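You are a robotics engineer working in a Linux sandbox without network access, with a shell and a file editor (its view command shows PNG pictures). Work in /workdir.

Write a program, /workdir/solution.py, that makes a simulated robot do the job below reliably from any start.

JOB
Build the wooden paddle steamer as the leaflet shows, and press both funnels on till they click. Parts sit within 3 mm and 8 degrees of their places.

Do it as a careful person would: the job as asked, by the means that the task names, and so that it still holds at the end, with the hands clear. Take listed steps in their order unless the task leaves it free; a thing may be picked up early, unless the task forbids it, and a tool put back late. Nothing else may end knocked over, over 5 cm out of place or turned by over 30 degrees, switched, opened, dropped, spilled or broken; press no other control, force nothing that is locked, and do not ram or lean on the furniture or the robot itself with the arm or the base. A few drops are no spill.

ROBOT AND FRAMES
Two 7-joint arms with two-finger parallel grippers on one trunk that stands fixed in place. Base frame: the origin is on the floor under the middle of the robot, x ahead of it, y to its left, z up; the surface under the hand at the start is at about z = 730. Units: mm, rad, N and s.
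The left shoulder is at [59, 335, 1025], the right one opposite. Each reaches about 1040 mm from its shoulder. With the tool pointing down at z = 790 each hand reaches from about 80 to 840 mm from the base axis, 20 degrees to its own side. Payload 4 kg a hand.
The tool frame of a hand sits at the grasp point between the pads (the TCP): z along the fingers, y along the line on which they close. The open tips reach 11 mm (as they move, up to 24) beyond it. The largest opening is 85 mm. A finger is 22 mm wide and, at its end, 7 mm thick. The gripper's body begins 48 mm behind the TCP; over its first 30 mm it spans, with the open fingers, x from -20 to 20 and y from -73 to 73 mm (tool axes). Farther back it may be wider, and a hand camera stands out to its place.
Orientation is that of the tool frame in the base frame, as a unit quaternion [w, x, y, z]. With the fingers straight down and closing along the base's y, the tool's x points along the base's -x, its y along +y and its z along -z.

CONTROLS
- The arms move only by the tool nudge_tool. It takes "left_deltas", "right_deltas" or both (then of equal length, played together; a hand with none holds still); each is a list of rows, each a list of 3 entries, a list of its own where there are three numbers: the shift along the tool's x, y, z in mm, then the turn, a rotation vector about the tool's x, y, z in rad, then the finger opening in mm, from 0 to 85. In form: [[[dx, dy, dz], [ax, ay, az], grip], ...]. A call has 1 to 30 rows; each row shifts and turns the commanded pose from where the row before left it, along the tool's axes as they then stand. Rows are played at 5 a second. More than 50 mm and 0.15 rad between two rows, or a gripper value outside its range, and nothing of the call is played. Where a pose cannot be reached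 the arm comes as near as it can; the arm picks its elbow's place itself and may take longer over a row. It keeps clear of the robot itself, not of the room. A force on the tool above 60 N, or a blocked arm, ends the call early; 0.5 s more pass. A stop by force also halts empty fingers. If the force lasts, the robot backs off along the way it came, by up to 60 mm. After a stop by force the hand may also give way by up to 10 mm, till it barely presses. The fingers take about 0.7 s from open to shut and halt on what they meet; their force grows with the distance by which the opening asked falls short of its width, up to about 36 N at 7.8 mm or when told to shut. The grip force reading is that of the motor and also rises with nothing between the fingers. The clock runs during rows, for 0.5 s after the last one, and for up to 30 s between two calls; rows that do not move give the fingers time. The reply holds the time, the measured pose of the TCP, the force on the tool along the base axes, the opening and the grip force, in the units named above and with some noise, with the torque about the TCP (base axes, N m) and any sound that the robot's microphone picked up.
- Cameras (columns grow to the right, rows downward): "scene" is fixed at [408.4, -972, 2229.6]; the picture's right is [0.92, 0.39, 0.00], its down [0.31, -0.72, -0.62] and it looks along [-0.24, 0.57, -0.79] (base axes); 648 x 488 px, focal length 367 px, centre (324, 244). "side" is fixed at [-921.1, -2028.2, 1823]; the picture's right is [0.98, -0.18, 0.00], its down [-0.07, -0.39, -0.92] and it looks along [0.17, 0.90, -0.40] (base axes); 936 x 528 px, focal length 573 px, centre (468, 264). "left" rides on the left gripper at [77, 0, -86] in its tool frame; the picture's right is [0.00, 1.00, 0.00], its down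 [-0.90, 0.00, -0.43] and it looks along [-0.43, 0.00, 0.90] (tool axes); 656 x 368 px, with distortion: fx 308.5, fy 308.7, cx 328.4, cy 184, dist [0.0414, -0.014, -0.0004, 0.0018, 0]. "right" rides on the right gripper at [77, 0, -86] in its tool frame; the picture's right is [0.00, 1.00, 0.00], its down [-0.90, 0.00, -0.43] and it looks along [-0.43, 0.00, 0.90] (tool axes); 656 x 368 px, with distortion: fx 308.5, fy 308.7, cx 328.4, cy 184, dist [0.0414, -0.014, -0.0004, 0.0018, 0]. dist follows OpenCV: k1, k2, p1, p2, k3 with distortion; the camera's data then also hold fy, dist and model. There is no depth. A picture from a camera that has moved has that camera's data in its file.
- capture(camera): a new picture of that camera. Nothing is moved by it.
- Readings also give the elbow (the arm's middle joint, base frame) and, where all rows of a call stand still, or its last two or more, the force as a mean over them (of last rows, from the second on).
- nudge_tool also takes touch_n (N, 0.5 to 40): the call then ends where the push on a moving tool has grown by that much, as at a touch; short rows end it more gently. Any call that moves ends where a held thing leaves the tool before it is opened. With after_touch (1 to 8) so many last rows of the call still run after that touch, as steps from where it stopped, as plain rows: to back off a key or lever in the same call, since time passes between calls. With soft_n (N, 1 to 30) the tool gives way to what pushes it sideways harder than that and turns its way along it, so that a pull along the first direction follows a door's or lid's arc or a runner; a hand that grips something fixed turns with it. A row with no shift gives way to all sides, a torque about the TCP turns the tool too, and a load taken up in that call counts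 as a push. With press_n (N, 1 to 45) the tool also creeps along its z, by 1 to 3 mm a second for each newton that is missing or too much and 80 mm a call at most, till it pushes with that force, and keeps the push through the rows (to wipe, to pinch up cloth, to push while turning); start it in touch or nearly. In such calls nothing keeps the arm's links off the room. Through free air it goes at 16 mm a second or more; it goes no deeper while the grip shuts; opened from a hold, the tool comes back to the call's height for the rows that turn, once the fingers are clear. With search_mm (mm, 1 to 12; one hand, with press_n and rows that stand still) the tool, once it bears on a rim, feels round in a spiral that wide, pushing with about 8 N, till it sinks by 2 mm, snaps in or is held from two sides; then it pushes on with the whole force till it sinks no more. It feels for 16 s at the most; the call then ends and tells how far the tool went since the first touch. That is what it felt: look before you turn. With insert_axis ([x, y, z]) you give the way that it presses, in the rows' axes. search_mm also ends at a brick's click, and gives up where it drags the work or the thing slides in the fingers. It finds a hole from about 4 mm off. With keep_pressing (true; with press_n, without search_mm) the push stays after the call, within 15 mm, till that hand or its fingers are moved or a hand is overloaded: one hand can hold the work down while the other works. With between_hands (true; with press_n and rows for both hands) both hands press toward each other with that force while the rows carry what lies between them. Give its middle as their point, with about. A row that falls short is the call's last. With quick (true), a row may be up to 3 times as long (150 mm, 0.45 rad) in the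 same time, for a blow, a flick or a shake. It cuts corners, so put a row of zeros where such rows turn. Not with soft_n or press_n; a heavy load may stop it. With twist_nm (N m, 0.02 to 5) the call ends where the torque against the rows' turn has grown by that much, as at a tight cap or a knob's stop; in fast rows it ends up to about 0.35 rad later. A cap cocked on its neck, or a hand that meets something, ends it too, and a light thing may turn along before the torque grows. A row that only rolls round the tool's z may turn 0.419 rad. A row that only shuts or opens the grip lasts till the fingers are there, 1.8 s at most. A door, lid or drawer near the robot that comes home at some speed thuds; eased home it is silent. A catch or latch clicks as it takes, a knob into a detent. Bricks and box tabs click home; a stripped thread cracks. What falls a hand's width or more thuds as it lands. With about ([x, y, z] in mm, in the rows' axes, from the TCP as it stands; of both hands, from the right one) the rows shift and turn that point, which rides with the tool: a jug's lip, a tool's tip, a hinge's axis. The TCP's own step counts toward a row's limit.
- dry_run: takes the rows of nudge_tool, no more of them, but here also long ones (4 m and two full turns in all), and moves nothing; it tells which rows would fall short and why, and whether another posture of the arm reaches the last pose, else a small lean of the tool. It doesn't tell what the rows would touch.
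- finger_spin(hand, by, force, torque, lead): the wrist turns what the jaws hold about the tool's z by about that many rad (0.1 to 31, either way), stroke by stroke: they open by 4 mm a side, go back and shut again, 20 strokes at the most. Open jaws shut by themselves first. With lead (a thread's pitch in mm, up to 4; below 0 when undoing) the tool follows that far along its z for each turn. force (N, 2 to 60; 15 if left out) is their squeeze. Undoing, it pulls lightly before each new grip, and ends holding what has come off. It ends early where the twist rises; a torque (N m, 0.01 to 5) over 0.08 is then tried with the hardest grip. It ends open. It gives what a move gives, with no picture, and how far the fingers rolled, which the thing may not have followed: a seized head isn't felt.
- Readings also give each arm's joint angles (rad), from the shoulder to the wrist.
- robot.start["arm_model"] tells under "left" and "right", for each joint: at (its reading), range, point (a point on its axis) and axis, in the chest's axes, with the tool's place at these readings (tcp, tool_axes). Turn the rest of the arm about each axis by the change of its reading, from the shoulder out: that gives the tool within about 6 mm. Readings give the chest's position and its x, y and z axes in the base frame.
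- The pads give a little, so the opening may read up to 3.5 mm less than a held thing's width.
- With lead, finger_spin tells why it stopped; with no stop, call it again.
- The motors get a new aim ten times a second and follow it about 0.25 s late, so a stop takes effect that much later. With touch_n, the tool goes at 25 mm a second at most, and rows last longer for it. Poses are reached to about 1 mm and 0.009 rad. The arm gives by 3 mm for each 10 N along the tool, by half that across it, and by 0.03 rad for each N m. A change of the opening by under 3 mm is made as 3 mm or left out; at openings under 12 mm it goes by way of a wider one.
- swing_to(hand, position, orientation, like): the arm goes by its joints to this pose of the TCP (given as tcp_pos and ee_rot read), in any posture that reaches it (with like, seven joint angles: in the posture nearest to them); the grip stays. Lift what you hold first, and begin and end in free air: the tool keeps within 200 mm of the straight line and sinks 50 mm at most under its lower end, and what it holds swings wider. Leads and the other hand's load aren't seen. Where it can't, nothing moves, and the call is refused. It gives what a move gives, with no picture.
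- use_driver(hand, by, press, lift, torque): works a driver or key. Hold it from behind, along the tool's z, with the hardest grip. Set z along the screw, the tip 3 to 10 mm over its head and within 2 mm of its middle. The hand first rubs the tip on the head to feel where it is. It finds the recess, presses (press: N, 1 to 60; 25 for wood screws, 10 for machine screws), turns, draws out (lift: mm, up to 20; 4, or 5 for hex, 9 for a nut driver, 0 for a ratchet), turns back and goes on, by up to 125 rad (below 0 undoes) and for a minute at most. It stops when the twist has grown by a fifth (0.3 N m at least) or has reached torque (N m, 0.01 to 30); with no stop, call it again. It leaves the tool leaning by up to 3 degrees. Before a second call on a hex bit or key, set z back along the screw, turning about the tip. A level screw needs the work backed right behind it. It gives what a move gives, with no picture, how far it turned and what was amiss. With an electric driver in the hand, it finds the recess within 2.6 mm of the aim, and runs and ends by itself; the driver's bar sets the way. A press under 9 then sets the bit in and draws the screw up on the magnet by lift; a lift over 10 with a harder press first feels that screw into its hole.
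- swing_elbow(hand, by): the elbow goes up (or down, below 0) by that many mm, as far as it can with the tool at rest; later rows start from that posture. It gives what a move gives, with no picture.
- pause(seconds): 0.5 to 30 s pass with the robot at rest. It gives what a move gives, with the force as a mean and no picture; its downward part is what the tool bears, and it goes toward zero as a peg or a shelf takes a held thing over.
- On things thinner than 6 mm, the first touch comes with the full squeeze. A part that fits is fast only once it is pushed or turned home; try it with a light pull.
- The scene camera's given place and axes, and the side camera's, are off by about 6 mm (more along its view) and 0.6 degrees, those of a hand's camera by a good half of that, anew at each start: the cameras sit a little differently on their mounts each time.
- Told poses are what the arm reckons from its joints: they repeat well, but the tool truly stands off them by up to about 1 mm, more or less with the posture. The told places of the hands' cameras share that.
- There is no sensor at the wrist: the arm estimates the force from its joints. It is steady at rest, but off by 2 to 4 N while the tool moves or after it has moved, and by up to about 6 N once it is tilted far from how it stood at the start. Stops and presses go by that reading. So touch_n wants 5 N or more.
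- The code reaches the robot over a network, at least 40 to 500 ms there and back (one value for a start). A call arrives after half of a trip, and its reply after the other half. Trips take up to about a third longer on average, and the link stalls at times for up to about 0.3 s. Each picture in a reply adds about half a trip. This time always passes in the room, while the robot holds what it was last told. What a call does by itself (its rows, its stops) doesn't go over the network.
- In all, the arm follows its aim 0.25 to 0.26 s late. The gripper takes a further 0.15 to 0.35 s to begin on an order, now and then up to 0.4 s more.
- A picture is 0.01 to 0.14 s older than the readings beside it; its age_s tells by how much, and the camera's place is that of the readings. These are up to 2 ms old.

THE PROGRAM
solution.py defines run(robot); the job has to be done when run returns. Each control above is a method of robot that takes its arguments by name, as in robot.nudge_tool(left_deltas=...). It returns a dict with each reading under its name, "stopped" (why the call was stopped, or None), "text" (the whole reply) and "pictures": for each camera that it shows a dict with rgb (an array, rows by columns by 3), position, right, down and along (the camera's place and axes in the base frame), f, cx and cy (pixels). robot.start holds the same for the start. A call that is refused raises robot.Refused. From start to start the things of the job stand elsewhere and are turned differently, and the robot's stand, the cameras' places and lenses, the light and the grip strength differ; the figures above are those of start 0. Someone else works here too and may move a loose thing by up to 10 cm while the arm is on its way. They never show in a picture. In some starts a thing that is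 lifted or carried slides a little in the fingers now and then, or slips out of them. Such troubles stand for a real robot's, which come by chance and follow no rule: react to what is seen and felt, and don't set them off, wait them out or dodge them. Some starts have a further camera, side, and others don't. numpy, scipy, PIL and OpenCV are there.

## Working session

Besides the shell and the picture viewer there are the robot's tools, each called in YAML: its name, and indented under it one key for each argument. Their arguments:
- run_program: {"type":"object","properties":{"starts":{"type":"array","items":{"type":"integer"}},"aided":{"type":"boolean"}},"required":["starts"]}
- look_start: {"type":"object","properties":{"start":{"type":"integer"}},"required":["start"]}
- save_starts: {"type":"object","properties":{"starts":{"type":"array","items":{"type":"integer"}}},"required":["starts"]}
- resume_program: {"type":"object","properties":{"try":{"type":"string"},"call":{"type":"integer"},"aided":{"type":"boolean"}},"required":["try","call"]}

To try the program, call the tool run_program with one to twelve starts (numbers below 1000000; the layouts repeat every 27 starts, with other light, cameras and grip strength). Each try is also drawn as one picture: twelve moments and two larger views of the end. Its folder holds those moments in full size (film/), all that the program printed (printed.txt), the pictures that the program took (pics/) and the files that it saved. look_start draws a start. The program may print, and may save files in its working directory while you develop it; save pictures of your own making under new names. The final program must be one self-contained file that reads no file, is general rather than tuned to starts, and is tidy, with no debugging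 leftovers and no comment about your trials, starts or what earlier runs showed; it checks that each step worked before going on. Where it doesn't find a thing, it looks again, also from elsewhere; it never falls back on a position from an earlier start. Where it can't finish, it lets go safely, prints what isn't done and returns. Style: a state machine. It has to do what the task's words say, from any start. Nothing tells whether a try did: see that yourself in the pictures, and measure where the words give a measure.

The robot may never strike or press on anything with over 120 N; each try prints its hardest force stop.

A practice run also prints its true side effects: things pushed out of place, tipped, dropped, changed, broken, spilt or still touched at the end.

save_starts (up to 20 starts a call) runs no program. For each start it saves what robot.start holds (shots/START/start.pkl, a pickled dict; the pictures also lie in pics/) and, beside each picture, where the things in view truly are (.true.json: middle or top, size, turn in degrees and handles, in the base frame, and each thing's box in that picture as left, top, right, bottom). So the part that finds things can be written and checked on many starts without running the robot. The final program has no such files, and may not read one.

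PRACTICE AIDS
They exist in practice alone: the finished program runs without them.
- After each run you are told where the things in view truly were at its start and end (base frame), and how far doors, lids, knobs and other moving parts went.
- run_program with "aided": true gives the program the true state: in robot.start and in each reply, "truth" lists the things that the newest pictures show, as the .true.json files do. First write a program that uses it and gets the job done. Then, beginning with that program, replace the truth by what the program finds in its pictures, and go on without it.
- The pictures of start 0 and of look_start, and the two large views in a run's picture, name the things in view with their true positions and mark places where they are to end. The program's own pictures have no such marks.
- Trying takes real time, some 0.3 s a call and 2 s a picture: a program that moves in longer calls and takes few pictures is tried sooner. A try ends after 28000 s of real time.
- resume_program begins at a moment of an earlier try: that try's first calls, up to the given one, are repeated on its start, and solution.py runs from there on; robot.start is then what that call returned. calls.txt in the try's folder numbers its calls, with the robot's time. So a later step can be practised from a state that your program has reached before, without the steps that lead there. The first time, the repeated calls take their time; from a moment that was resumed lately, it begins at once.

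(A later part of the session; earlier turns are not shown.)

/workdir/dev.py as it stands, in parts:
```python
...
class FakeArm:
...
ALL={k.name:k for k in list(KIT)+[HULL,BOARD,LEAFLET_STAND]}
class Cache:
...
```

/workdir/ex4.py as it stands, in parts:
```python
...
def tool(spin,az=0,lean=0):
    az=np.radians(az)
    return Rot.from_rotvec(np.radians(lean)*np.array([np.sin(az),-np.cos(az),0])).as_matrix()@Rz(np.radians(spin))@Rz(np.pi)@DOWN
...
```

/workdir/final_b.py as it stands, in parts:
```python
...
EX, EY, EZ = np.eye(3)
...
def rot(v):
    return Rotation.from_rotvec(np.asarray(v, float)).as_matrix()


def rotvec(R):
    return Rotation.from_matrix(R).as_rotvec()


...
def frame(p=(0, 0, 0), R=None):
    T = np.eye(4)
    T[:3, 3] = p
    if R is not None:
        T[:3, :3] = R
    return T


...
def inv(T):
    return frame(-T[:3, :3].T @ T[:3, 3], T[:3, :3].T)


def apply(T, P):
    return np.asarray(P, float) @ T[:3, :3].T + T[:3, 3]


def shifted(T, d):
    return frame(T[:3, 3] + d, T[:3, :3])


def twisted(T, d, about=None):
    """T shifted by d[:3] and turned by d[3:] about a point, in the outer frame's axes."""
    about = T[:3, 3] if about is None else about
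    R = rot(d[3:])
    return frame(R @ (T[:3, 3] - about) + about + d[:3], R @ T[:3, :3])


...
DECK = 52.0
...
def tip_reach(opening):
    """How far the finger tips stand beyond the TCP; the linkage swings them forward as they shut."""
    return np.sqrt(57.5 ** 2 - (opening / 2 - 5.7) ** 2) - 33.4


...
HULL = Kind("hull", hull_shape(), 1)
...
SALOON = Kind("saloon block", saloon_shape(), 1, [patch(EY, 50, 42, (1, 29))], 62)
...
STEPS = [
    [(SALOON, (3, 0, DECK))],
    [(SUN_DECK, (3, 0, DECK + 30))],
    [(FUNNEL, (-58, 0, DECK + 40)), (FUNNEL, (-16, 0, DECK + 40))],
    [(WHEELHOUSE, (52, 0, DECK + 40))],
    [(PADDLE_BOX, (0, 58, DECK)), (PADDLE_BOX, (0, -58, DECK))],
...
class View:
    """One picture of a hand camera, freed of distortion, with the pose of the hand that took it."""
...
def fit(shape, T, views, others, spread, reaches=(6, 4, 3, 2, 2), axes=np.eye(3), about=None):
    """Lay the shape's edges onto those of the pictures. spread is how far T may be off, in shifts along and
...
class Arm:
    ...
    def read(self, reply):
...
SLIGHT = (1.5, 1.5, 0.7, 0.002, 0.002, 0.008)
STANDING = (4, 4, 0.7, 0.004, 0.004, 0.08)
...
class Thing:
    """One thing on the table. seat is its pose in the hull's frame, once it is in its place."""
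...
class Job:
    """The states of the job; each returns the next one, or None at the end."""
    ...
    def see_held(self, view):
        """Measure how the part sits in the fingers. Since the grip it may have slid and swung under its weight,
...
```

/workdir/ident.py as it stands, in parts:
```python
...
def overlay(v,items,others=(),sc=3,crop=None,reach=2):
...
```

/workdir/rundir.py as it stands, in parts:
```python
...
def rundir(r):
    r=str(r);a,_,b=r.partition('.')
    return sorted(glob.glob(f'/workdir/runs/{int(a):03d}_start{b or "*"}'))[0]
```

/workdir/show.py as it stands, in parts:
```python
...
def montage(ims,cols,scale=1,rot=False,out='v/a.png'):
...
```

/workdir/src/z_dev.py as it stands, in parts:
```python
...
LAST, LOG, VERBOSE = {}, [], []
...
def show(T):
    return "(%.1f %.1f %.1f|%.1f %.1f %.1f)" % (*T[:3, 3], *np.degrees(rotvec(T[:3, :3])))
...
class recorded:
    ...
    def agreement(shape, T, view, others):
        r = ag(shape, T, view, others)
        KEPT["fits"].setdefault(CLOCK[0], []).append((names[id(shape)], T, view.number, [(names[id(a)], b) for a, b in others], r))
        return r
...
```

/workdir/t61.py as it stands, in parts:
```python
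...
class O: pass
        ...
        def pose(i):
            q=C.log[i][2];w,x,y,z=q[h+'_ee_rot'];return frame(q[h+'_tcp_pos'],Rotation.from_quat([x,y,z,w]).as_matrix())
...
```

```bash
cd /workdir && cat runs/039_start64/pics/079_left.json | cut -c1-400; cat > t65.py <<'EOF'
from tr import *
VERBOSE.clear()
class O: pass
def sh(D): return '(%.1f %.1f|%.1f)'%(D[0,3],D[2,3],np.degrees(rotvec(D[:3,:3])[1]))
def load(run,dev,h,n,w):
    d=[v for v in dev.d['views'].values() if v['arm']==h][-1];a=FakeArm(h);a.mount=d['mount'];a.told_mount=d['told'];a.width=w;a.board_tint=d['tint']
    f=rundir(run)+f'/pics/{n:03d}_{h}';p=json.load(open(f+'.json'));p['rgb']=cv2.imread(f+'.png')[:,:,::-1].copy();return View(p,a)
def case(run,devrun,h,name,first,nums,w):
    dev=Cache(devrun);k=ALL[name];shape=k.shape
    L=open(rundir(devrun)+'/log.txt').read().splitlines()
    H=max([f for c in dev.d['fits'] if 30<c<70 for f in dev.d['fits'][c] if f[0]=='hull'],key=lambda f:f[4][0]*f[4][1])[1]
    T0=max([f for c in dev.d['fits'] if c<35 for f in dev.d['fits'][c] if f[0]==name],key=lambda f:f[4][0]*min(f[4][1],.7))[1]
    v=load(run,dev,h,first,w+16);T=max((fit(shape,shifted(T0,(a,b,0)),[v],[],STANDING)[0] for a in(-6,0,6) for b in(-6,0,6)),key=lambda T:agreement(shape,T,v,[])[0])
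    g=inv(v.tool)@T;print(name,'grasp fit',agreement(shape,T,v,[])[0],show(g))
    R=g[:3,:3];y=R[:,1]*np.sign(R[1,1]);g=frame(g[:3,3],rot(np.cross(y,EY))@R);g[1,3]=0
    j=O();j.part=Thing(k);j.plan=O();j.plan.grip=O();j.plan.grip.width=w;j.arm=O();j.arm.width=w;j.held=j.gripped=g
    seat=frame([s for st in STEPS for kk,s in st if kk is k][0])
    for n in nums: yield n,load(run,dev,h,n,w),j,H,seat,shape,g
CASES=[('39.62','40.62','right','saloon block',57,(62,64,66,68,77,80,82,89,91,94),50),('39.64','40.64','left','sun deck',75,(79,82,88,90,92,99,103,110,116),56)]
if __name__=='__main__':
  for args in CASES:
    free=None
    for n,v,j,H,seat,shape,g in case(*args):
        Job.see_held(j,v);mine=agreement(shape,j.part.pose,v,[])[0]
        pads=apply(v.tool,EZ*(tip_reach(args[-1])-8));ax=v.tool[:3,:3]
        R=[]
        for dx,dz,s in product((-6,-3,0,3,6),(-4,0,4),(-.08,0,.08)):
            P=fit(shape,twisted(j.part.pose,np.r_[ax@(dx,0,dz),s*ax[:,1]],pads),[v],[],(5,.6,5,.005,.1,.005),(6,4,3,2,2,2),ax,pads)[0];R.append((agreement(shape,P,v,[])[0],P))
        s,P=max(R,key=rating)
        o=[(shape,P)]+([(SALOON.shape,H@frame((3,0,DECK)))] if args[3]=='sun deck' else [])
        Hn=fit(HULL.shape,H,[v],o,SLIGHT)[0]
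        print(n,'mine %.2f'%mine,sh(j.held@inv(g)),'free %.2f'%s,sh(inv(v.tool)@P@inv(g)),'off mine',show(inv(Hn@seat)@j.part.pose),'free',show(inv(Hn@seat)@P),'hull',show(inv(H)@Hn)[:16])
EOF
python t65.py
```

```text
{"position": [634.9, 1.7, 981.2], "right": [-0.9869, -0.1614, 0.0003], "down": [-0.145, 0.8879, 0.4366], "along": [-0.0707, 0.4308, -0.8997], "f": 308.5, "cx": 328.4, "cy": 184.0, "fy": 308.7, "dist": [0.0414, -0.014, -0.0004, 0.0018, 0], "model": "radial", "age_s": 0.039}
saloon block grasp fit 0.09294253527546702 (10.3 -1.5 27.0|-3.2 172.4 0.0)
62 mine 0.39 (-0.1 0.6|-0.0) free 0.45 (7.1 1.7|0.0) off mine (-11.0 1.6 87.5|-0.2 0.0 -0.0) free (-18.3 1.6 87.5|-0.2 0.1 -0.0) hull (0.0 -0.4 0.1|-0
64 mine 0.40 (-0.8 1.6|2.4) free 0.42 (5.4 2.4|2.8) off mine (-13.3 0.0 66.6|0.1 2.1 -0.5) free (-19.6 0.1 66.7|0.1 2.5 -0.5) hull (-0.1 -0.1 -0.1|
66 mine 0.44 (-1.0 1.5|2.8) free 0.48 (-5.3 1.4|3.0) off mine (-12.9 0.1 67.0|-0.0 -0.5 -0.1) free (-8.6 0.1 66.9|-0.0 -0.4 -0.1) hull (0.2 -0.0 0.1|-0
68 mine 0.40 (-1.0 2.0|3.8) free 0.44 (5.7 2.4|3.8) off mine (-12.4 -0.6 66.9|0.0 1.2 0.4) free (-19.2 -0.7 67.0|0.0 1.2 0.4) hull (0.0 -0.1 0.1|0.
77 mine 0.40 (-1.9 0.7|8.5) free 0.46 (4.2 0.6|8.5) off mine (-13.0 3.1 61.6|0.5 5.0 -2.5) free (-19.1 3.3 62.1|0.5 5.0 -2.6) hull (0.0 0.2 0.1|0.0
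80 mine 0.44 (-1.7 0.7|8.2) free 0.48 (4.1 0.6|8.4) off mine (-11.1 2.2 64.9|0.1 4.4 -2.7) free (-17.0 2.4 65.5|0.1 4.6 -2.6) hull (0.0 0.0 0.1|0.0
82 mine 0.40 (-1.7 0.6|8.4) free 0.45 (4.3 0.6|8.5) off mine (-12.4 -0.1 67.7|0.4 0.4 0.3) free (-18.4 -0.1 67.8|0.4 0.4 0.3) hull (0.2 0.1 -0.1|-0
89 mine 0.03 (0.0 0.1|-0.1) free 0.21 (-0.4 -5.6|0.2) off mine (-9.4 0.6 57.6|0.8 -8.6 2.5) free (-9.2 0.8 63.4|0.8 -8.2 2.4) hull (-0.1 0.3 0.2|-0
91 mine 0.09 (0.1 0.5|-0.5) free 0.19 (-2.0 2.3|7.4) off mine (-8.3 -1.4 62.6|-0.0 -8.8 2.3) free (-9.8 -1.5 62.5|-0.2 -1.0 2.2) hull (0.1 0.1 0.1|0.0
94 mine 0.12 (-0.1 1.5|-0.6) free 0.36 (2.2 -2.6|10.8) off mine (-12.7 -0.4 67.1|0.1 -0.2 -0.0) free (-19.2 -0.4 74.8|0.1 11.2 -0.1) hull (-0.4 -0.1 0.2|-
sun deck grasp fit 0.33147750883133653 (-1.3 6.0 20.1|-179.7 3.0 0.7)
79 mine 0.42 (0.2 1.4|-0.1) free 0.48 (6.7 1.9|0.3) off mine (0.2 -1.2 54.3|0.4 0.0 -0.4) free (6.8 -1.2 53.8|0.4 -0.4 -0.5) hull (0.0 -0.7 0.3|0.
82 mine 0.44 (0.2 1.5|-0.2) free 0.48 (8.6 1.8|0.1) off mine (-0.9 -0.5 36.3|-0.1 -0.2 -0.4) free (7.7 -0.5 35.9|-0.1 -0.5 -0.6) hull (-0.4 -0.3 0.3|0
88 mine 0.53 (1.8 1.8|-5.0) free 0.58 (11.5 2.5|-5.1) off mine (3.2 0.3 29.3|0.6 4.5 -0.1) free (12.9 0.3 28.5|0.6 4.6 -0.2) hull (-0.3 -0.1 0.4|0
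90 mine 0.50 (2.0 1.5|-5.3) free 0.55 (9.2 2.1|-5.4) off mine (2.6 -1.7 34.7|0.1 4.9 -0.4) free (9.7 -1.8 34.1|0.1 5.0 -0.4) hull (-0.1 0.0 0.4|0.
92 mine 0.55 (1.3 2.1|-4.5) free 0.60 (8.6 2.3|-5.0) off mine (-1.0 -0.6 37.5|0.6 -0.5 -0.1) free (6.1 -0.5 37.9|0.6 0.1 -0.2) hull (0.1 -0.1 0.3|0.
99 mine 0.48 (2.0 1.2|-9.5) free 0.56 (11.3 1.7|-10.9) off mine (-0.8 0.2 29.9|0.8 4.5 -0.8) free (8.0 -0.2 30.1|0.8 5.9 -0.5) hull (0.2 -0.0 0.3|0.
103 mine 0.55 (2.2 1.0|-9.9) free 0.63 (13.6 2.9|-9.9) off mine (-1.8 -0.2 37.9|0.0 0.3 -0.1) free (9.8 -0.2 37.8|0.0 0.3 -0.1) hull (0.1 -0.1 0.0|0.
110 mine 0.43 (3.2 -0.3|-12.5) free 0.49 (6.2 -1.5|-14.5) off mine (1.8 5.2 30.5|1.1 2.1 -2.4) free (3.9 4.7 32.3|1.1 4.1 -2.2) hull (0.5 0.0 0.4|0.0
116 mine 0.39 (3.3 -0.1|-13.3) free 0.61 (15.0 3.7|-15.4) off mine (-1.2 -0.2 37.2|0.3 -2.3 -0.7) free (10.4 0.0 36.6|0.3 -0.2 -0.2) hull (0.5 -0.3 0.3|0.
```

```bash
cd /workdir && sed -i 's/for a in(-6,0,6) for b in(-6,0,6)/for a in range(-24,25,4) for b in range(-24,25,4)/' t65.py && cat > t66.py <<'EOF'
from t65 import *
ims=[]
for args,pick in zip(CASES,((62,68),(79,82))):
    for n,v,j,H,seat,shape,g in case(*args):
        Job.see_held(j,v)
        if n not in pick: continue
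        pads=apply(v.tool,EZ*(tip_reach(args[-1])-8));ax=v.tool[:3,:3];S=[]
        for dx in range(-12,13,2):
            P=fit(shape,shifted(j.part.pose,dx*j.part.pose[:3,0]),[v],[],(.3,.6,3,.005,.06,.005),(4,3,2,2),j.part.pose[:3,:3],pads)[0];S.append(agreement(shape,P,v,[])[0])
        print(n,sh(j.held@inv(g)),np.array(S))
        o=[(shape,j.part.pose)]+([(SALOON.shape,H@frame((3,0,DECK)))] if args[3]=='sun deck' else [])
        Hn=fit(HULL.shape,H,[v],o,SLIGHT)[0];print(show(inv(Hn@seat)@j.part.pose))
        ims.append(overlay(v,[o[0],(HULL.shape,Hn)],2,o)[:,380:940])
        if n==pick[-1]: break
montage(ims,4,.85)
EOF
python t66.py
```

```text
saloon block grasp fit 0.6067596242800579 (-17.2 0.1 23.6|-0.0 172.4 0.2)
62 (-0.0 0.4|0.0) [0.4  0.41 0.43 0.44 0.47 0.48 0.52 0.44 0.52 0.95 0.95 0.48 0.44]
(16.6 1.6 87.2|-0.2 -0.0 0.1)
68 (-1.6 1.7|3.8) [0.42 0.42 0.45 0.38 0.4  0.42 0.46 0.51 0.5  0.94 0.93 0.49 0.53]
(15.9 -0.4 66.2|-0.0 1.2 0.4)
sun deck grasp fit 0.36432215369312526 (16.9 5.4 20.0|-179.7 3.0 0.7)
79 (0.3 1.6|-0.2) [0.46 0.49 0.46 0.48 0.47 0.48 0.52 0.48 0.48 0.47 0.47 0.47 0.46]
(18.4 -1.3 54.2|0.4 0.1 -0.5)
82 (0.1 1.4|-0.4) [0.47 0.48 0.44 0.48 0.48 0.51 0.52 0.52 0.49 0.5  0.48 0.49 0.47]
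(17.2 -0.6 36.4|-0.1 0.0 -0.5)
```

View /workdir/v/a.png

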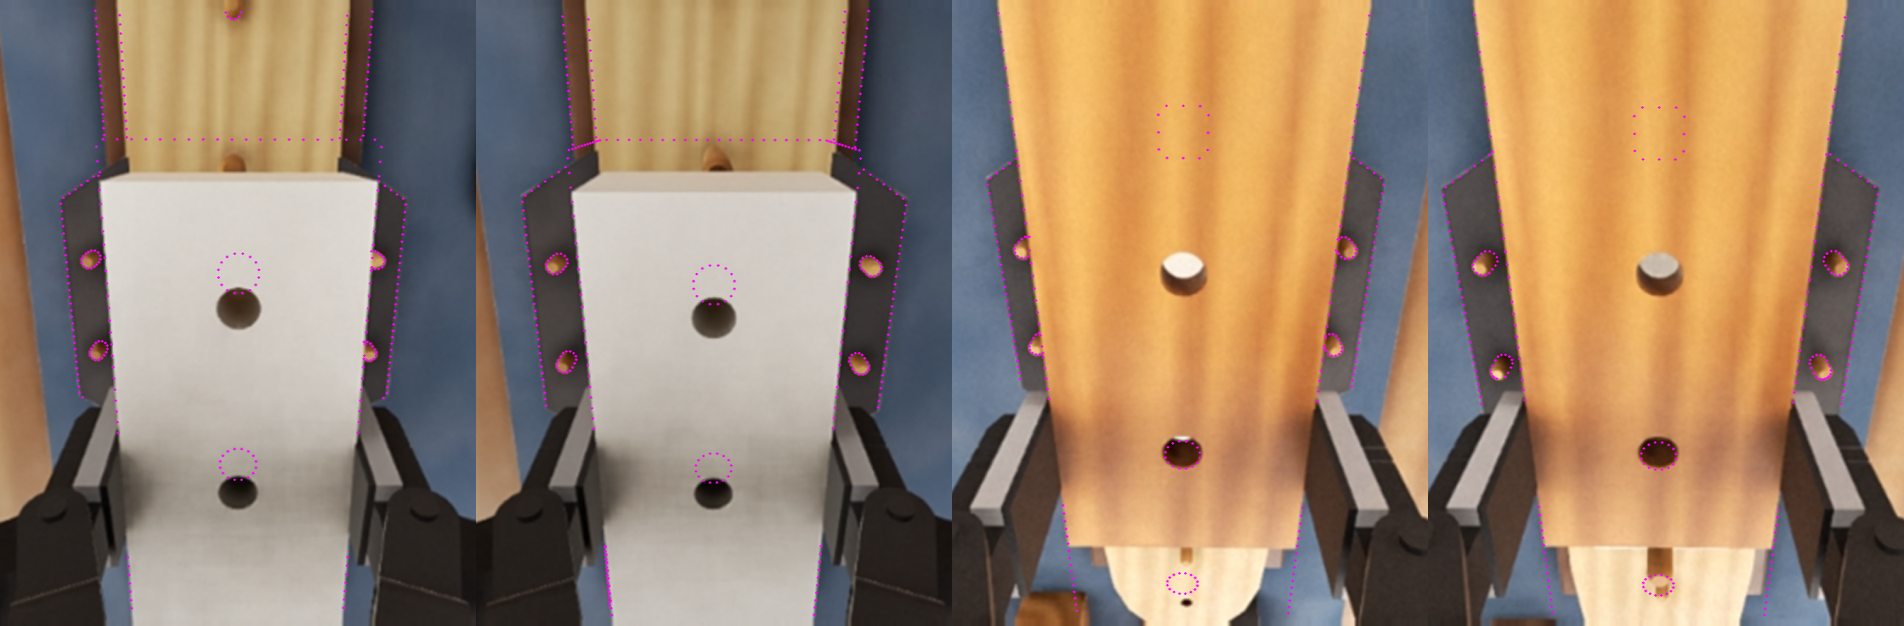

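```bash
cd /workdir && python build.py final && md5sum solution.py final_b.py && wc -l src/*.py && cat src/e_scene.py
```

```text
2123 lines
7cd3f3b941b258429bea8bbd70b7761b  solution.py
7cd3f3b941b258429bea8bbd70b7761b  final_b.py
   257 src/a_geom.py
   236 src/b_models.py
   368 src/c_view.py
   273 src/d_plan.py
   109 src/e_arm.py
   330 src/e_scene.py
   571 src/f_job.py
    99 src/z_dev.py
  2243 total


# ---------------------------------------------------------------- what stands where

# How far a pose may be off: shifts along and turns about the base axes.
SLIGHT = (1.5, 1.5, 0.7, 0.002, 0.002, 0.008)
STANDING = (4, 4, 0.7, 0.004, 0.004, 0.08)
LEANING = (4, 4, 3, 0.08, 0.08, 0.08)

# Ratings of a pose. FAINT will do for a thing that has just been seen and now lies in the hand's shade.
SURE, FOUND, GONE, FAINT = 0.45, 0.27, 0.17, 0.08

# What to look for, the easiest first, and how many there are.
KIT = {SALOON: 1, WHEELHOUSE: 1, FUNNEL: 2, PADDLE_BOX: 2, CAPSTAN: 1, LIFEBOAT: 1, SUN_DECK: 1, HOLDER: 1, MAST: 1,
       FLAGSTAFF: 1}

STROKE = 45


class Thing:
    """One thing on the table. seat is its pose in the hull's frame, once it is in its place."""

    def __init__(self, kind, pose=None):
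        self.kind, self.pose, self.spread, self.merit = kind, pose, STANDING, 1.0
        self.seat, self.clicked, self.presses = None, False, 0

    @property
    def item(self):
        return self.kind.shape, self.pose

    @property
    def middle(self):
        return apply(self.pose, self.kind.shape.middle)

    def like_poses(self):
        """Its poses that look the same and differ by turns about the vertical."""
        return self.pose @ self.kind.turns if abs(self.pose[2, 2]) > UPRIGHT else [self.kind.usual(self.pose)]


class Scene:
    """The things on the table, as the pictures showed them."""

    def __init__(self):
        self.things, self.ghosts = [], []
        self.board = self.hull = None
        self.least_merit = FOUND

    def of(self, kind):
        return [thing for thing in self.things if thing.kind is kind]

    def loose(self, kind):
        return [thing for thing in self.of(kind) if thing.seat is None]

    def seated(self):
        return [thing for thing in self.things if thing.seat is not None]

    def missing(self):
        return [kind for kind, count in KIT.items() if len(self.of(kind)) < count]

    def doubtful(self):
        return [thing for thing in self.things if thing.seat is None and thing.merit < SURE]

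    def open_steps(self):
        """The leaflet's steps that are not done, each with its empty places."""
        steps = [[(kind, frame(seat)) for kind, seat in step
                  if not any(np.allclose(seat, thing.seat[:3, 3], atol=1) for thing in self.seated())] for step in STEPS]
        return [step for step in steps if step]

    def items(self, *without):
        return [thing.item for thing in self.things if thing not in without]

    def screens(self, thing, pose):
        """What may hide a thing at this pose; the hull takes its parts along."""
        riders = self.seated() if thing is self.hull else []
        return self.items(thing, self.board, *riders) + [(rider.kind.shape, pose @ rider.seat) for rider in riders]

    def move(self, thing, pose):
        thing.pose = pose
        if thing not in self.things:
            self.things.append(thing)
        if thing is self.hull:
            for rider in self.seated():
                rider.pose = pose @ rider.seat

    def forget(self, thing):
        self.things.remove(thing)
        self.ghosts.append(thing)

    def note_seat(self, part):
        """Count a part as in its place if its pose says so."""
        kind = part.kind
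        for seat in (seat for step in self.open_steps() for other, seat in step if other is kind):
            turn = yaw_of(inv(self.hull.pose @ seat) @ part.pose)
            seat = seat @ yawed(np.round(turn * kind.fold / (2 * np.pi)) * 2 * np.pi / kind.fold if kind.fold else turn)
            off = inv(self.hull.pose @ seat) @ part.pose
            note("   seat", kind.name, show(off))  #D
            if np.hypot(*off[:2, 3]) < 3 and abs(off[2, 3]) < 3.5 and off[2, 2] > UPRIGHT and abs(yaw_of(off)) < 0.08:
                part.seat, part.pose = seat, self.hull.pose @ seat

    # ---- following what is known

    def rate(self, thing, pose, views):
        """How well the pictures bear a pose out, near ones counting more, and the most that one of them shows."""
        shape, screens = thing.kind.shape, self.screens(thing, pose)
        poses = [fit(shape, pose, [view], screens, SLIGHT, (3, 2))[0] if len(views) > 1 else pose for view in views]
        scores, shares = np.array([agreement(shape, T, view, screens) for T, view in zip(poses, views)]).T
        weights = shares / [np.sum((view.camera[:3, 3] - pose[:3, 3]) ** 2) for view in views]
        return scores @ weights / (weights.sum() + 1e-12), shares.max()

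    def tried(self, thing, start, views, spread, reaches=(6, 4, 3, 2, 2)):
        """Fit a thing from a pose on; returns its rating and the pose."""
        pose = fit(thing.kind.shape, start, views, self.screens(thing, start), spread, reaches)[0]
        if thing.kind is FLAGSTAFF and pose[2, 2] > 0.98:
            pose = aim_flag(pose, views, self.screens(thing, pose))
        if thing.kind is CAPSTAN:
            pose = find_foot(pose, views, self.screens(thing, pose))
        return *self.rate(thing, pose, views), pose

    def check(self, thing, views, spread=None, least=GONE):
        """Fit a thing anew, near where it was. Returns whether it may still be there."""
        spread = thing.spread if spread is None else spread
        score, share, pose = self.tried(thing, thing.pose, views, np.minimum(spread, STANDING))
        if share < 0.03:
            return True
        if score < SURE or np.greater(spread, STANDING).any():
            starts = [shifted(thing.pose, shift * (1, 1, 0)) for shift in shifts_in_picture(views[0], 1.5 * spread[0], 1)]
            other = max((self.tried(thing, start, views, spread) for start in starts), key=rating)
            if other[0] > score + 0.08:
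                score, share, pose = other
        note("   check", thing.kind.name, round(score, 2), round(share, 2), show(inv(thing.pose) @ pose))  #D
        if score > least and thing.seat is None:
            self.move(thing, pose)
        return score > least or share < (0.12 if thing is self.hull else 0.4 if thing.seat is None else 0.6)

    def review(self, views):
        """Fit anew what the pictures show of the loose things, and forget those that are gone."""
        if not self.check(self.hull, views, least=FOUND):
            self.search(self.hull, views, (self.hull.pose, 160, 160))
        for thing in [thing for kind in KIT for thing in self.loose(kind)]:
            if not self.check(thing, views):
                self.forget(thing)

    # ---- finding what is not

    def find_board(self, views):
        """The blue oblong on the table; its y axis points away from the robot."""
        top = TABLE + BOARD_THICKNESS
        found = []
        for view in views:
            blue = ((view.likeness(0) > 0.6) & view.valid).astype(np.uint8)
            _, labels, stats, _ = cv2.connectedComponentsWithStats(cv2.morphologyEx(blue, cv2.MORPH_OPEN, np.ones((3, 3))))
            if len(stats) > 1 and stats[1:, 4].max() > 0.02 * blue.size:
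                v, u = np.nonzero(labels == 1 + stats[1:, 4].argmax())
                rays = np.c_[(np.c_[u, v] - view.centre) / view.focal, np.ones(len(u))] @ view.camera[:3, :3].T
                found.append((view.camera[:3, 3] + rays * (top - view.camera[2, 3]) / rays[:, 2:])[:, :2])
        if found:
            middle, sides, turn = cv2.minAreaRect(np.vstack(found).astype(np.float32))
            note("board", np.round(middle), np.round(sides), round(turn))  #D
            if abs(np.sort(sides)[::-1] - np.ptp(BOARD.shape.corners, axis=0)[:2]).max() < 40:
                pose = planar(*middle, top, np.radians((turn + 90 * (sides[1] > sides[0])) % 180 - 180))
                self.board = Thing(BOARD)
                self.move(self.board, fit(BOARD.shape, pose, views, [], (15, 15, 0.5, 0.002, 0.002, 0.03), (8, 5, 3, 2))[0])

    def candidates(self, thing, views, area, attitudes, on, swing):
        """Rated poses of a thing that rests in one of these attitudes within an area (pose, half length, half width),
        on the table, the board or the things named by on, turned from the area's axes by no more than swing."""
        kind, shape, (middle, *halves) = thing.kind, thing.kind.shape, area
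        leaning, uprightness = attitudes is kind.slants, attitudes[0][2, 2]
        step = 3.0 if kind.peg else np.clip(shape.radius / 9, 4, 16)
        x, y = np.meshgrid(*(np.arange(-half, half + 0.1, step) for half in halves))
        grid = apply(middle, np.c_[x.ravel(), y.ravel(), np.zeros(x.size)])
        floors = [Terrain([base.item for base in (self.board, *bases)], middle[:3, 3], np.hypot(*halves) + 10, 3.0, (0,))
                  for bases in [on] + [[], [self.hull]] * leaning]
        spots = np.unique(np.vstack([grid - floor.gaps(grid) * EZ for floor in floors]).round(1), axis=0)
        spots[:, 2] -= kind.peg * (uprightness > UPRIGHT)
        fold = kind.fold if abs(uprightness) > UPRIGHT else 1
        count = 2 * int(np.ceil(swing * shape.radius / ((2.0 if leaning else 1.3) * step * max(fold, 1))))
        yaws = np.linspace(-swing / fold, swing / fold, count, endpoint=False) if fold else [0]
        turns = [rot(EZ * (yaw_of(middle) + yaw)) @ attitude for yaw, attitude in product(yaws, attitudes)]
        taken = self.items(thing, self.board, *on, *self.seated() * (thing is self.hull))
        spread = (step, step, 4, 0.15, 0.15, 0.15) if leaning else (step, step, 1.0, 0.004, 0.004, step / shape.radius)
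        for group in [views] if leaning else [[view] for view in views]:
            poses = guesses(group, shape, turns, spots, step, taken, 16 if len(spots) < 200 or leaning else 4)
            if poses and fold == 1 and swing == np.pi:
                poses.append(twisted(poses[0], np.r_[0, 0, 0, np.pi * EZ], apply(poses[0], shape.middle)))
            for pose in poses:
                scale = group[0].focal[0] / np.linalg.norm(apply(pose, shape.middle) - group[0].camera[:3, 3])
                reaches = np.maximum(max(4, 1.2 * step * scale) * np.array([1, 0.7, 0.4, 0.25, 0, 0]), 2)
                yield self.tried(thing, pose, group, spread, reaches)

    def merit(self, thing, score, share, pose):
        """A rating, lowered where little is seen, the thing is not upright, lies within another
        or was sought there in vain."""
        kind, points = thing.kind, thing.kind.shape.paint[0][:100]
        doubts = sum(ghost.kind is kind and np.linalg.norm(ghost.middle - apply(pose, kind.shape.middle)) < 8
                     and angle(ghost.pose[:3, 2], pose[:3, 2]) < 0.3 for ghost in self.ghosts)
        within = sum(shape.holds(apply(inv(T) @ pose, points[points[:, 2] >= 0]), 3).mean() for shape, T in self.items(thing))
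        return score * min(1, share / 0.7) * 0.75 ** (doubts + 10 * within) * (1 if pose[2, 2] > UPRIGHT else 0.88)

    def shortlist(self, thing, views, ways, swing):
        """The best few candidates for each way to rest."""
        for way in ways:
            best = []
            for *_, pose in sorted(self.candidates(thing, views, *way, swing), key=lambda entry: -self.merit(thing, *entry)):
                if len(best) < 4 and not any(np.less(apart(pose, other), (5, 0.15)).all() for other in best):
                    best.append(pose)
            yield from best

    def weighed(self, thing, start, views):
        """The merit and the pose of a thing that rests flat, fitted to all pictures."""
        score, share, pose = self.tried(thing, start, views, STANDING)
        return self.merit(thing, score, share, pose), pose

    def leant(self, thing, start, views):
        """The same for a thing that may lean anyhow, fitted again from poses round the best one."""
        best = self.tried(thing, start, views, LEANING, (8, 6, 4, 3, 2, 2))
        for sign, step in product((1, -1, 1, -1) * int(best[0] > GONE), np.diag((3, 3, 3, 0.12, 0.12, 0.12))):
            start = twisted(best[2], sign * step, apply(best[2], thing.kind.shape.middle))
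            best = max(best, self.tried(thing, start, views, LEANING, (3, 2, 2, 2)), key=rating)
        return 0.85 * self.merit(thing, *best), best[2]

    def leanings(self, thing, views, rated, supports):
        """More rated poses: where a part may have tipped onto another, hang on its pins or lean near the rated ones."""
        kind, places = thing.kind, []
        ground = Terrain(self.items(), self.hull.middle, 700, 2.0, (0,))
        starts = [start for _, pose in rated[:4] for start in (pose, settled(kind.shape, pose, ground))]
        starts += [shifted(self.hull.pose @ seat, EZ * z) for step in self.open_steps()[:1] for other, seat in step
                   if other is kind for z in np.arange(0, kind.depth + 4, 5)]
        found = [self.leant(thing, pose, views) for pose in starts]
        for place in [apply(pose, kind.shape.middle) for _, pose in rated]:
            if len(places) == 3 or max(map(rating, rated + found)) > SURE:
                break
            if all(np.hypot(*(place - other)[:2]) > 30 for other in places):
                places.append(place)
                ways = [((frame(place), 27, 27), kind.slants, supports)]
                found += [self.leant(thing, pose, views) for pose in self.shortlist(thing, views, ways, np.pi)]
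        return found

    def search(self, thing, views, area, tumbled=False, swing=np.pi):
        """Look for a thing within an area; if tumbled, it may also lie or lean anyhow. Returns whether it was found."""
        kind, again = thing.kind, thing in self.doubtful()
        supports = [other for other in self.things if other.kind in (HULL, SALOON, SUN_DECK, HOLDER)] * tumbled
        for view in views:
            view.discount([support.item for support in supports if support.kind is not HOLDER])
        if kind.peg:
            ways = [((holder.pose, 42, 6), [np.eye(3)], [holder]) for holder in self.of(HOLDER)]
        else:
            ways = [(area, [np.eye(3)], supports)]
        ways += [(area, [attitude], supports) for attitude in kind.attitudes if tumbled and attitude[2, 2] < UPRIGHT]
        rated = [self.weighed(thing, pose, views) for pose in self.shortlist(thing, views, ways, swing)]
        if tumbled and not again:
            rated += self.leanings(thing, views, sorted(rated, key=rating, reverse=True), supports)
        merit, pose = max(rated, key=rating, default=(0, None))
        note("search", kind.name, np.sort([m for m, _ in rated])[::-1][:7])  #D
        if merit < (1.25 * thing.merit if again else self.least_merit):
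            return False
        note("   found", show(pose), "up", pose[2, :3])  #D
        thing.spread, thing.merit = (LEANING, merit) if tumbled else (STANDING, 1.0)
        self.move(thing, pose)
        return True

    def find_parts(self, views, area, tumbled=False):
        """Look for all that is missing, and for better matches of what is doubtful."""
        for thing in self.doubtful():
            self.search(thing, views, area, tumbled)
        for kind in self.missing():
            while kind in self.missing() and self.search(Thing(kind), views, area, tumbled and kind is not HOLDER):
                continue

    # ---- making room

    def surroundings(self, part):
        return np.vstack([apply(pose, shape.surface[::5]) for shape, pose in self.items(part, self.board)])

    def strokes(self, arms, part):
        """How shut fingers can push a part, from all sides and also off its middle. Yields the way that
        the part will go, and for that way the options: a price, the arm, its first pose and its shift."""
        shape = part.kind.shape
        points, centre = apply(part.pose, shape.surface[::3]), apply(part.pose, shape.mass_centre)
        whole, ground = (Terrain(items, centre, 340 + shape.radius, 1.0, (3,)) for items in (self.items(), self.items(part)))
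        for turn, aside in product(yawed(yaw_of(part.pose)) @ even_turns(16), (0, -0.4, 0.4)):
            ahead, left, options = turn[:3, 0], turn[:3, 1], []
            line = centre + aside * np.ptp(points @ left) * left
            strip = points[abs((points - line) @ left) < 8]
            if not len(strip):
                continue
            depths = (strip - line) @ ahead
            tip = np.r_[line[:2] + (depths.min() - 18) * ahead[:2], strip[depths < depths.min() + 6, 2].max() - 10]
            for quarter, lean in product(range(4), [(0, 0, 0), *at(circle(0.3, n=6), 0)]):
                R = attitude(yaw_of(turn) + quarter * np.pi / 2, lean)
                start = frame(tip - R[:, 2] * tip_reach(0), R)
                hand = apply(start, hand_shape(0).surface)
                gaps = [whole.gaps(hand).min()] + [ground.gaps(hand + far * ahead).min() for far in range(9, STROKE + 1, 9)]
                lift = max(0, 2 - min(gaps))
                price = 0.4 * lift + 3 * abs(aside) + 3 * np.linalg.norm(lean)
                poses = np.array([shifted(start, lift * EZ + far * ahead) for far in (0, STROKE)])
                options += [(price + strain(arm, poses, 0).max(), arm, poses[0], STROKE * ahead) for arm in arms if lift < 7]
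            offsets = (points - tip) * (1, 1, 0)
            yield unit(offsets[np.linalg.norm(offsets, axis=1).argmin()]), options

    def pushes(self, arms, part):
        """The options of all strokes, priced lower where they bring the part into the open, into reach or onto its foot."""
        points, others, found = apply(part.pose, part.kind.shape.surface[::9]), KDTree(self.surroundings(part)), []
        for way, options in self.strokes(arms, part):
            room = sum(min(others.query(points + far * way)[0].min(), 30) for far in (8, 16, 28, 40)) / 8
            rights_it = part.kind is SALOON and part.pose[:3, 2] @ way < -0.9
            gain = room + 5 * rights_it + 0.01 * way @ (EASY_REACH - part.middle)
            found += [(price - gain, *stroke) for price, *stroke in options if np.isfinite(price)]
        return found

    def free_spots(self, part):
        """A few spots on and before the board, far from each other and from all but this part."""
        radius, (length, width) = min(part.kind.shape.radius, 40), BOARD.shape.corners.max(0)[:2]
        grid = np.array(list(product(np.arange(-length, length, 20), np.arange(-width - 100, width, 20), [0])))
        inside = np.minimum(length - abs(grid[:, 0]), width - abs(grid[:, 1]))
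        spots = apply(self.board.pose, grid) - np.outer(inside < 0, BOARD_THICKNESS * EZ)
        room = KDTree(self.surroundings(part)[:, :2]).query(spots[:, :2])[0] - radius
        merit = np.minimum(room, 70) + 25 * (inside > 0) - 0.05 * np.linalg.norm(spots - part.middle, axis=1)
        merit[(room < 15) | (abs(inside) < radius + 5)] = -np.inf
        found = []
        while len(found) < 4 and np.isfinite(merit.max()):
            found.append(spots[merit.argmax()])
            merit[np.linalg.norm(spots - found[-1], axis=1) < 130] = -np.inf
        return found

    def free_poses(self, part, spot, attitude):
        """The poses in which a part would rest on a spot in this attitude, clear of all else."""
        shape, ground = part.kind.shape, Terrain(self.items(part), spot, 150, 2.0, (8,))
        poses = [resting(shape, turn[:3, :3] @ attitude, *spot) for turn in even_turns(24)]
        return [pose for pose in poses if ground.gaps(apply(pose, shape.surface)).min() > -3]
```

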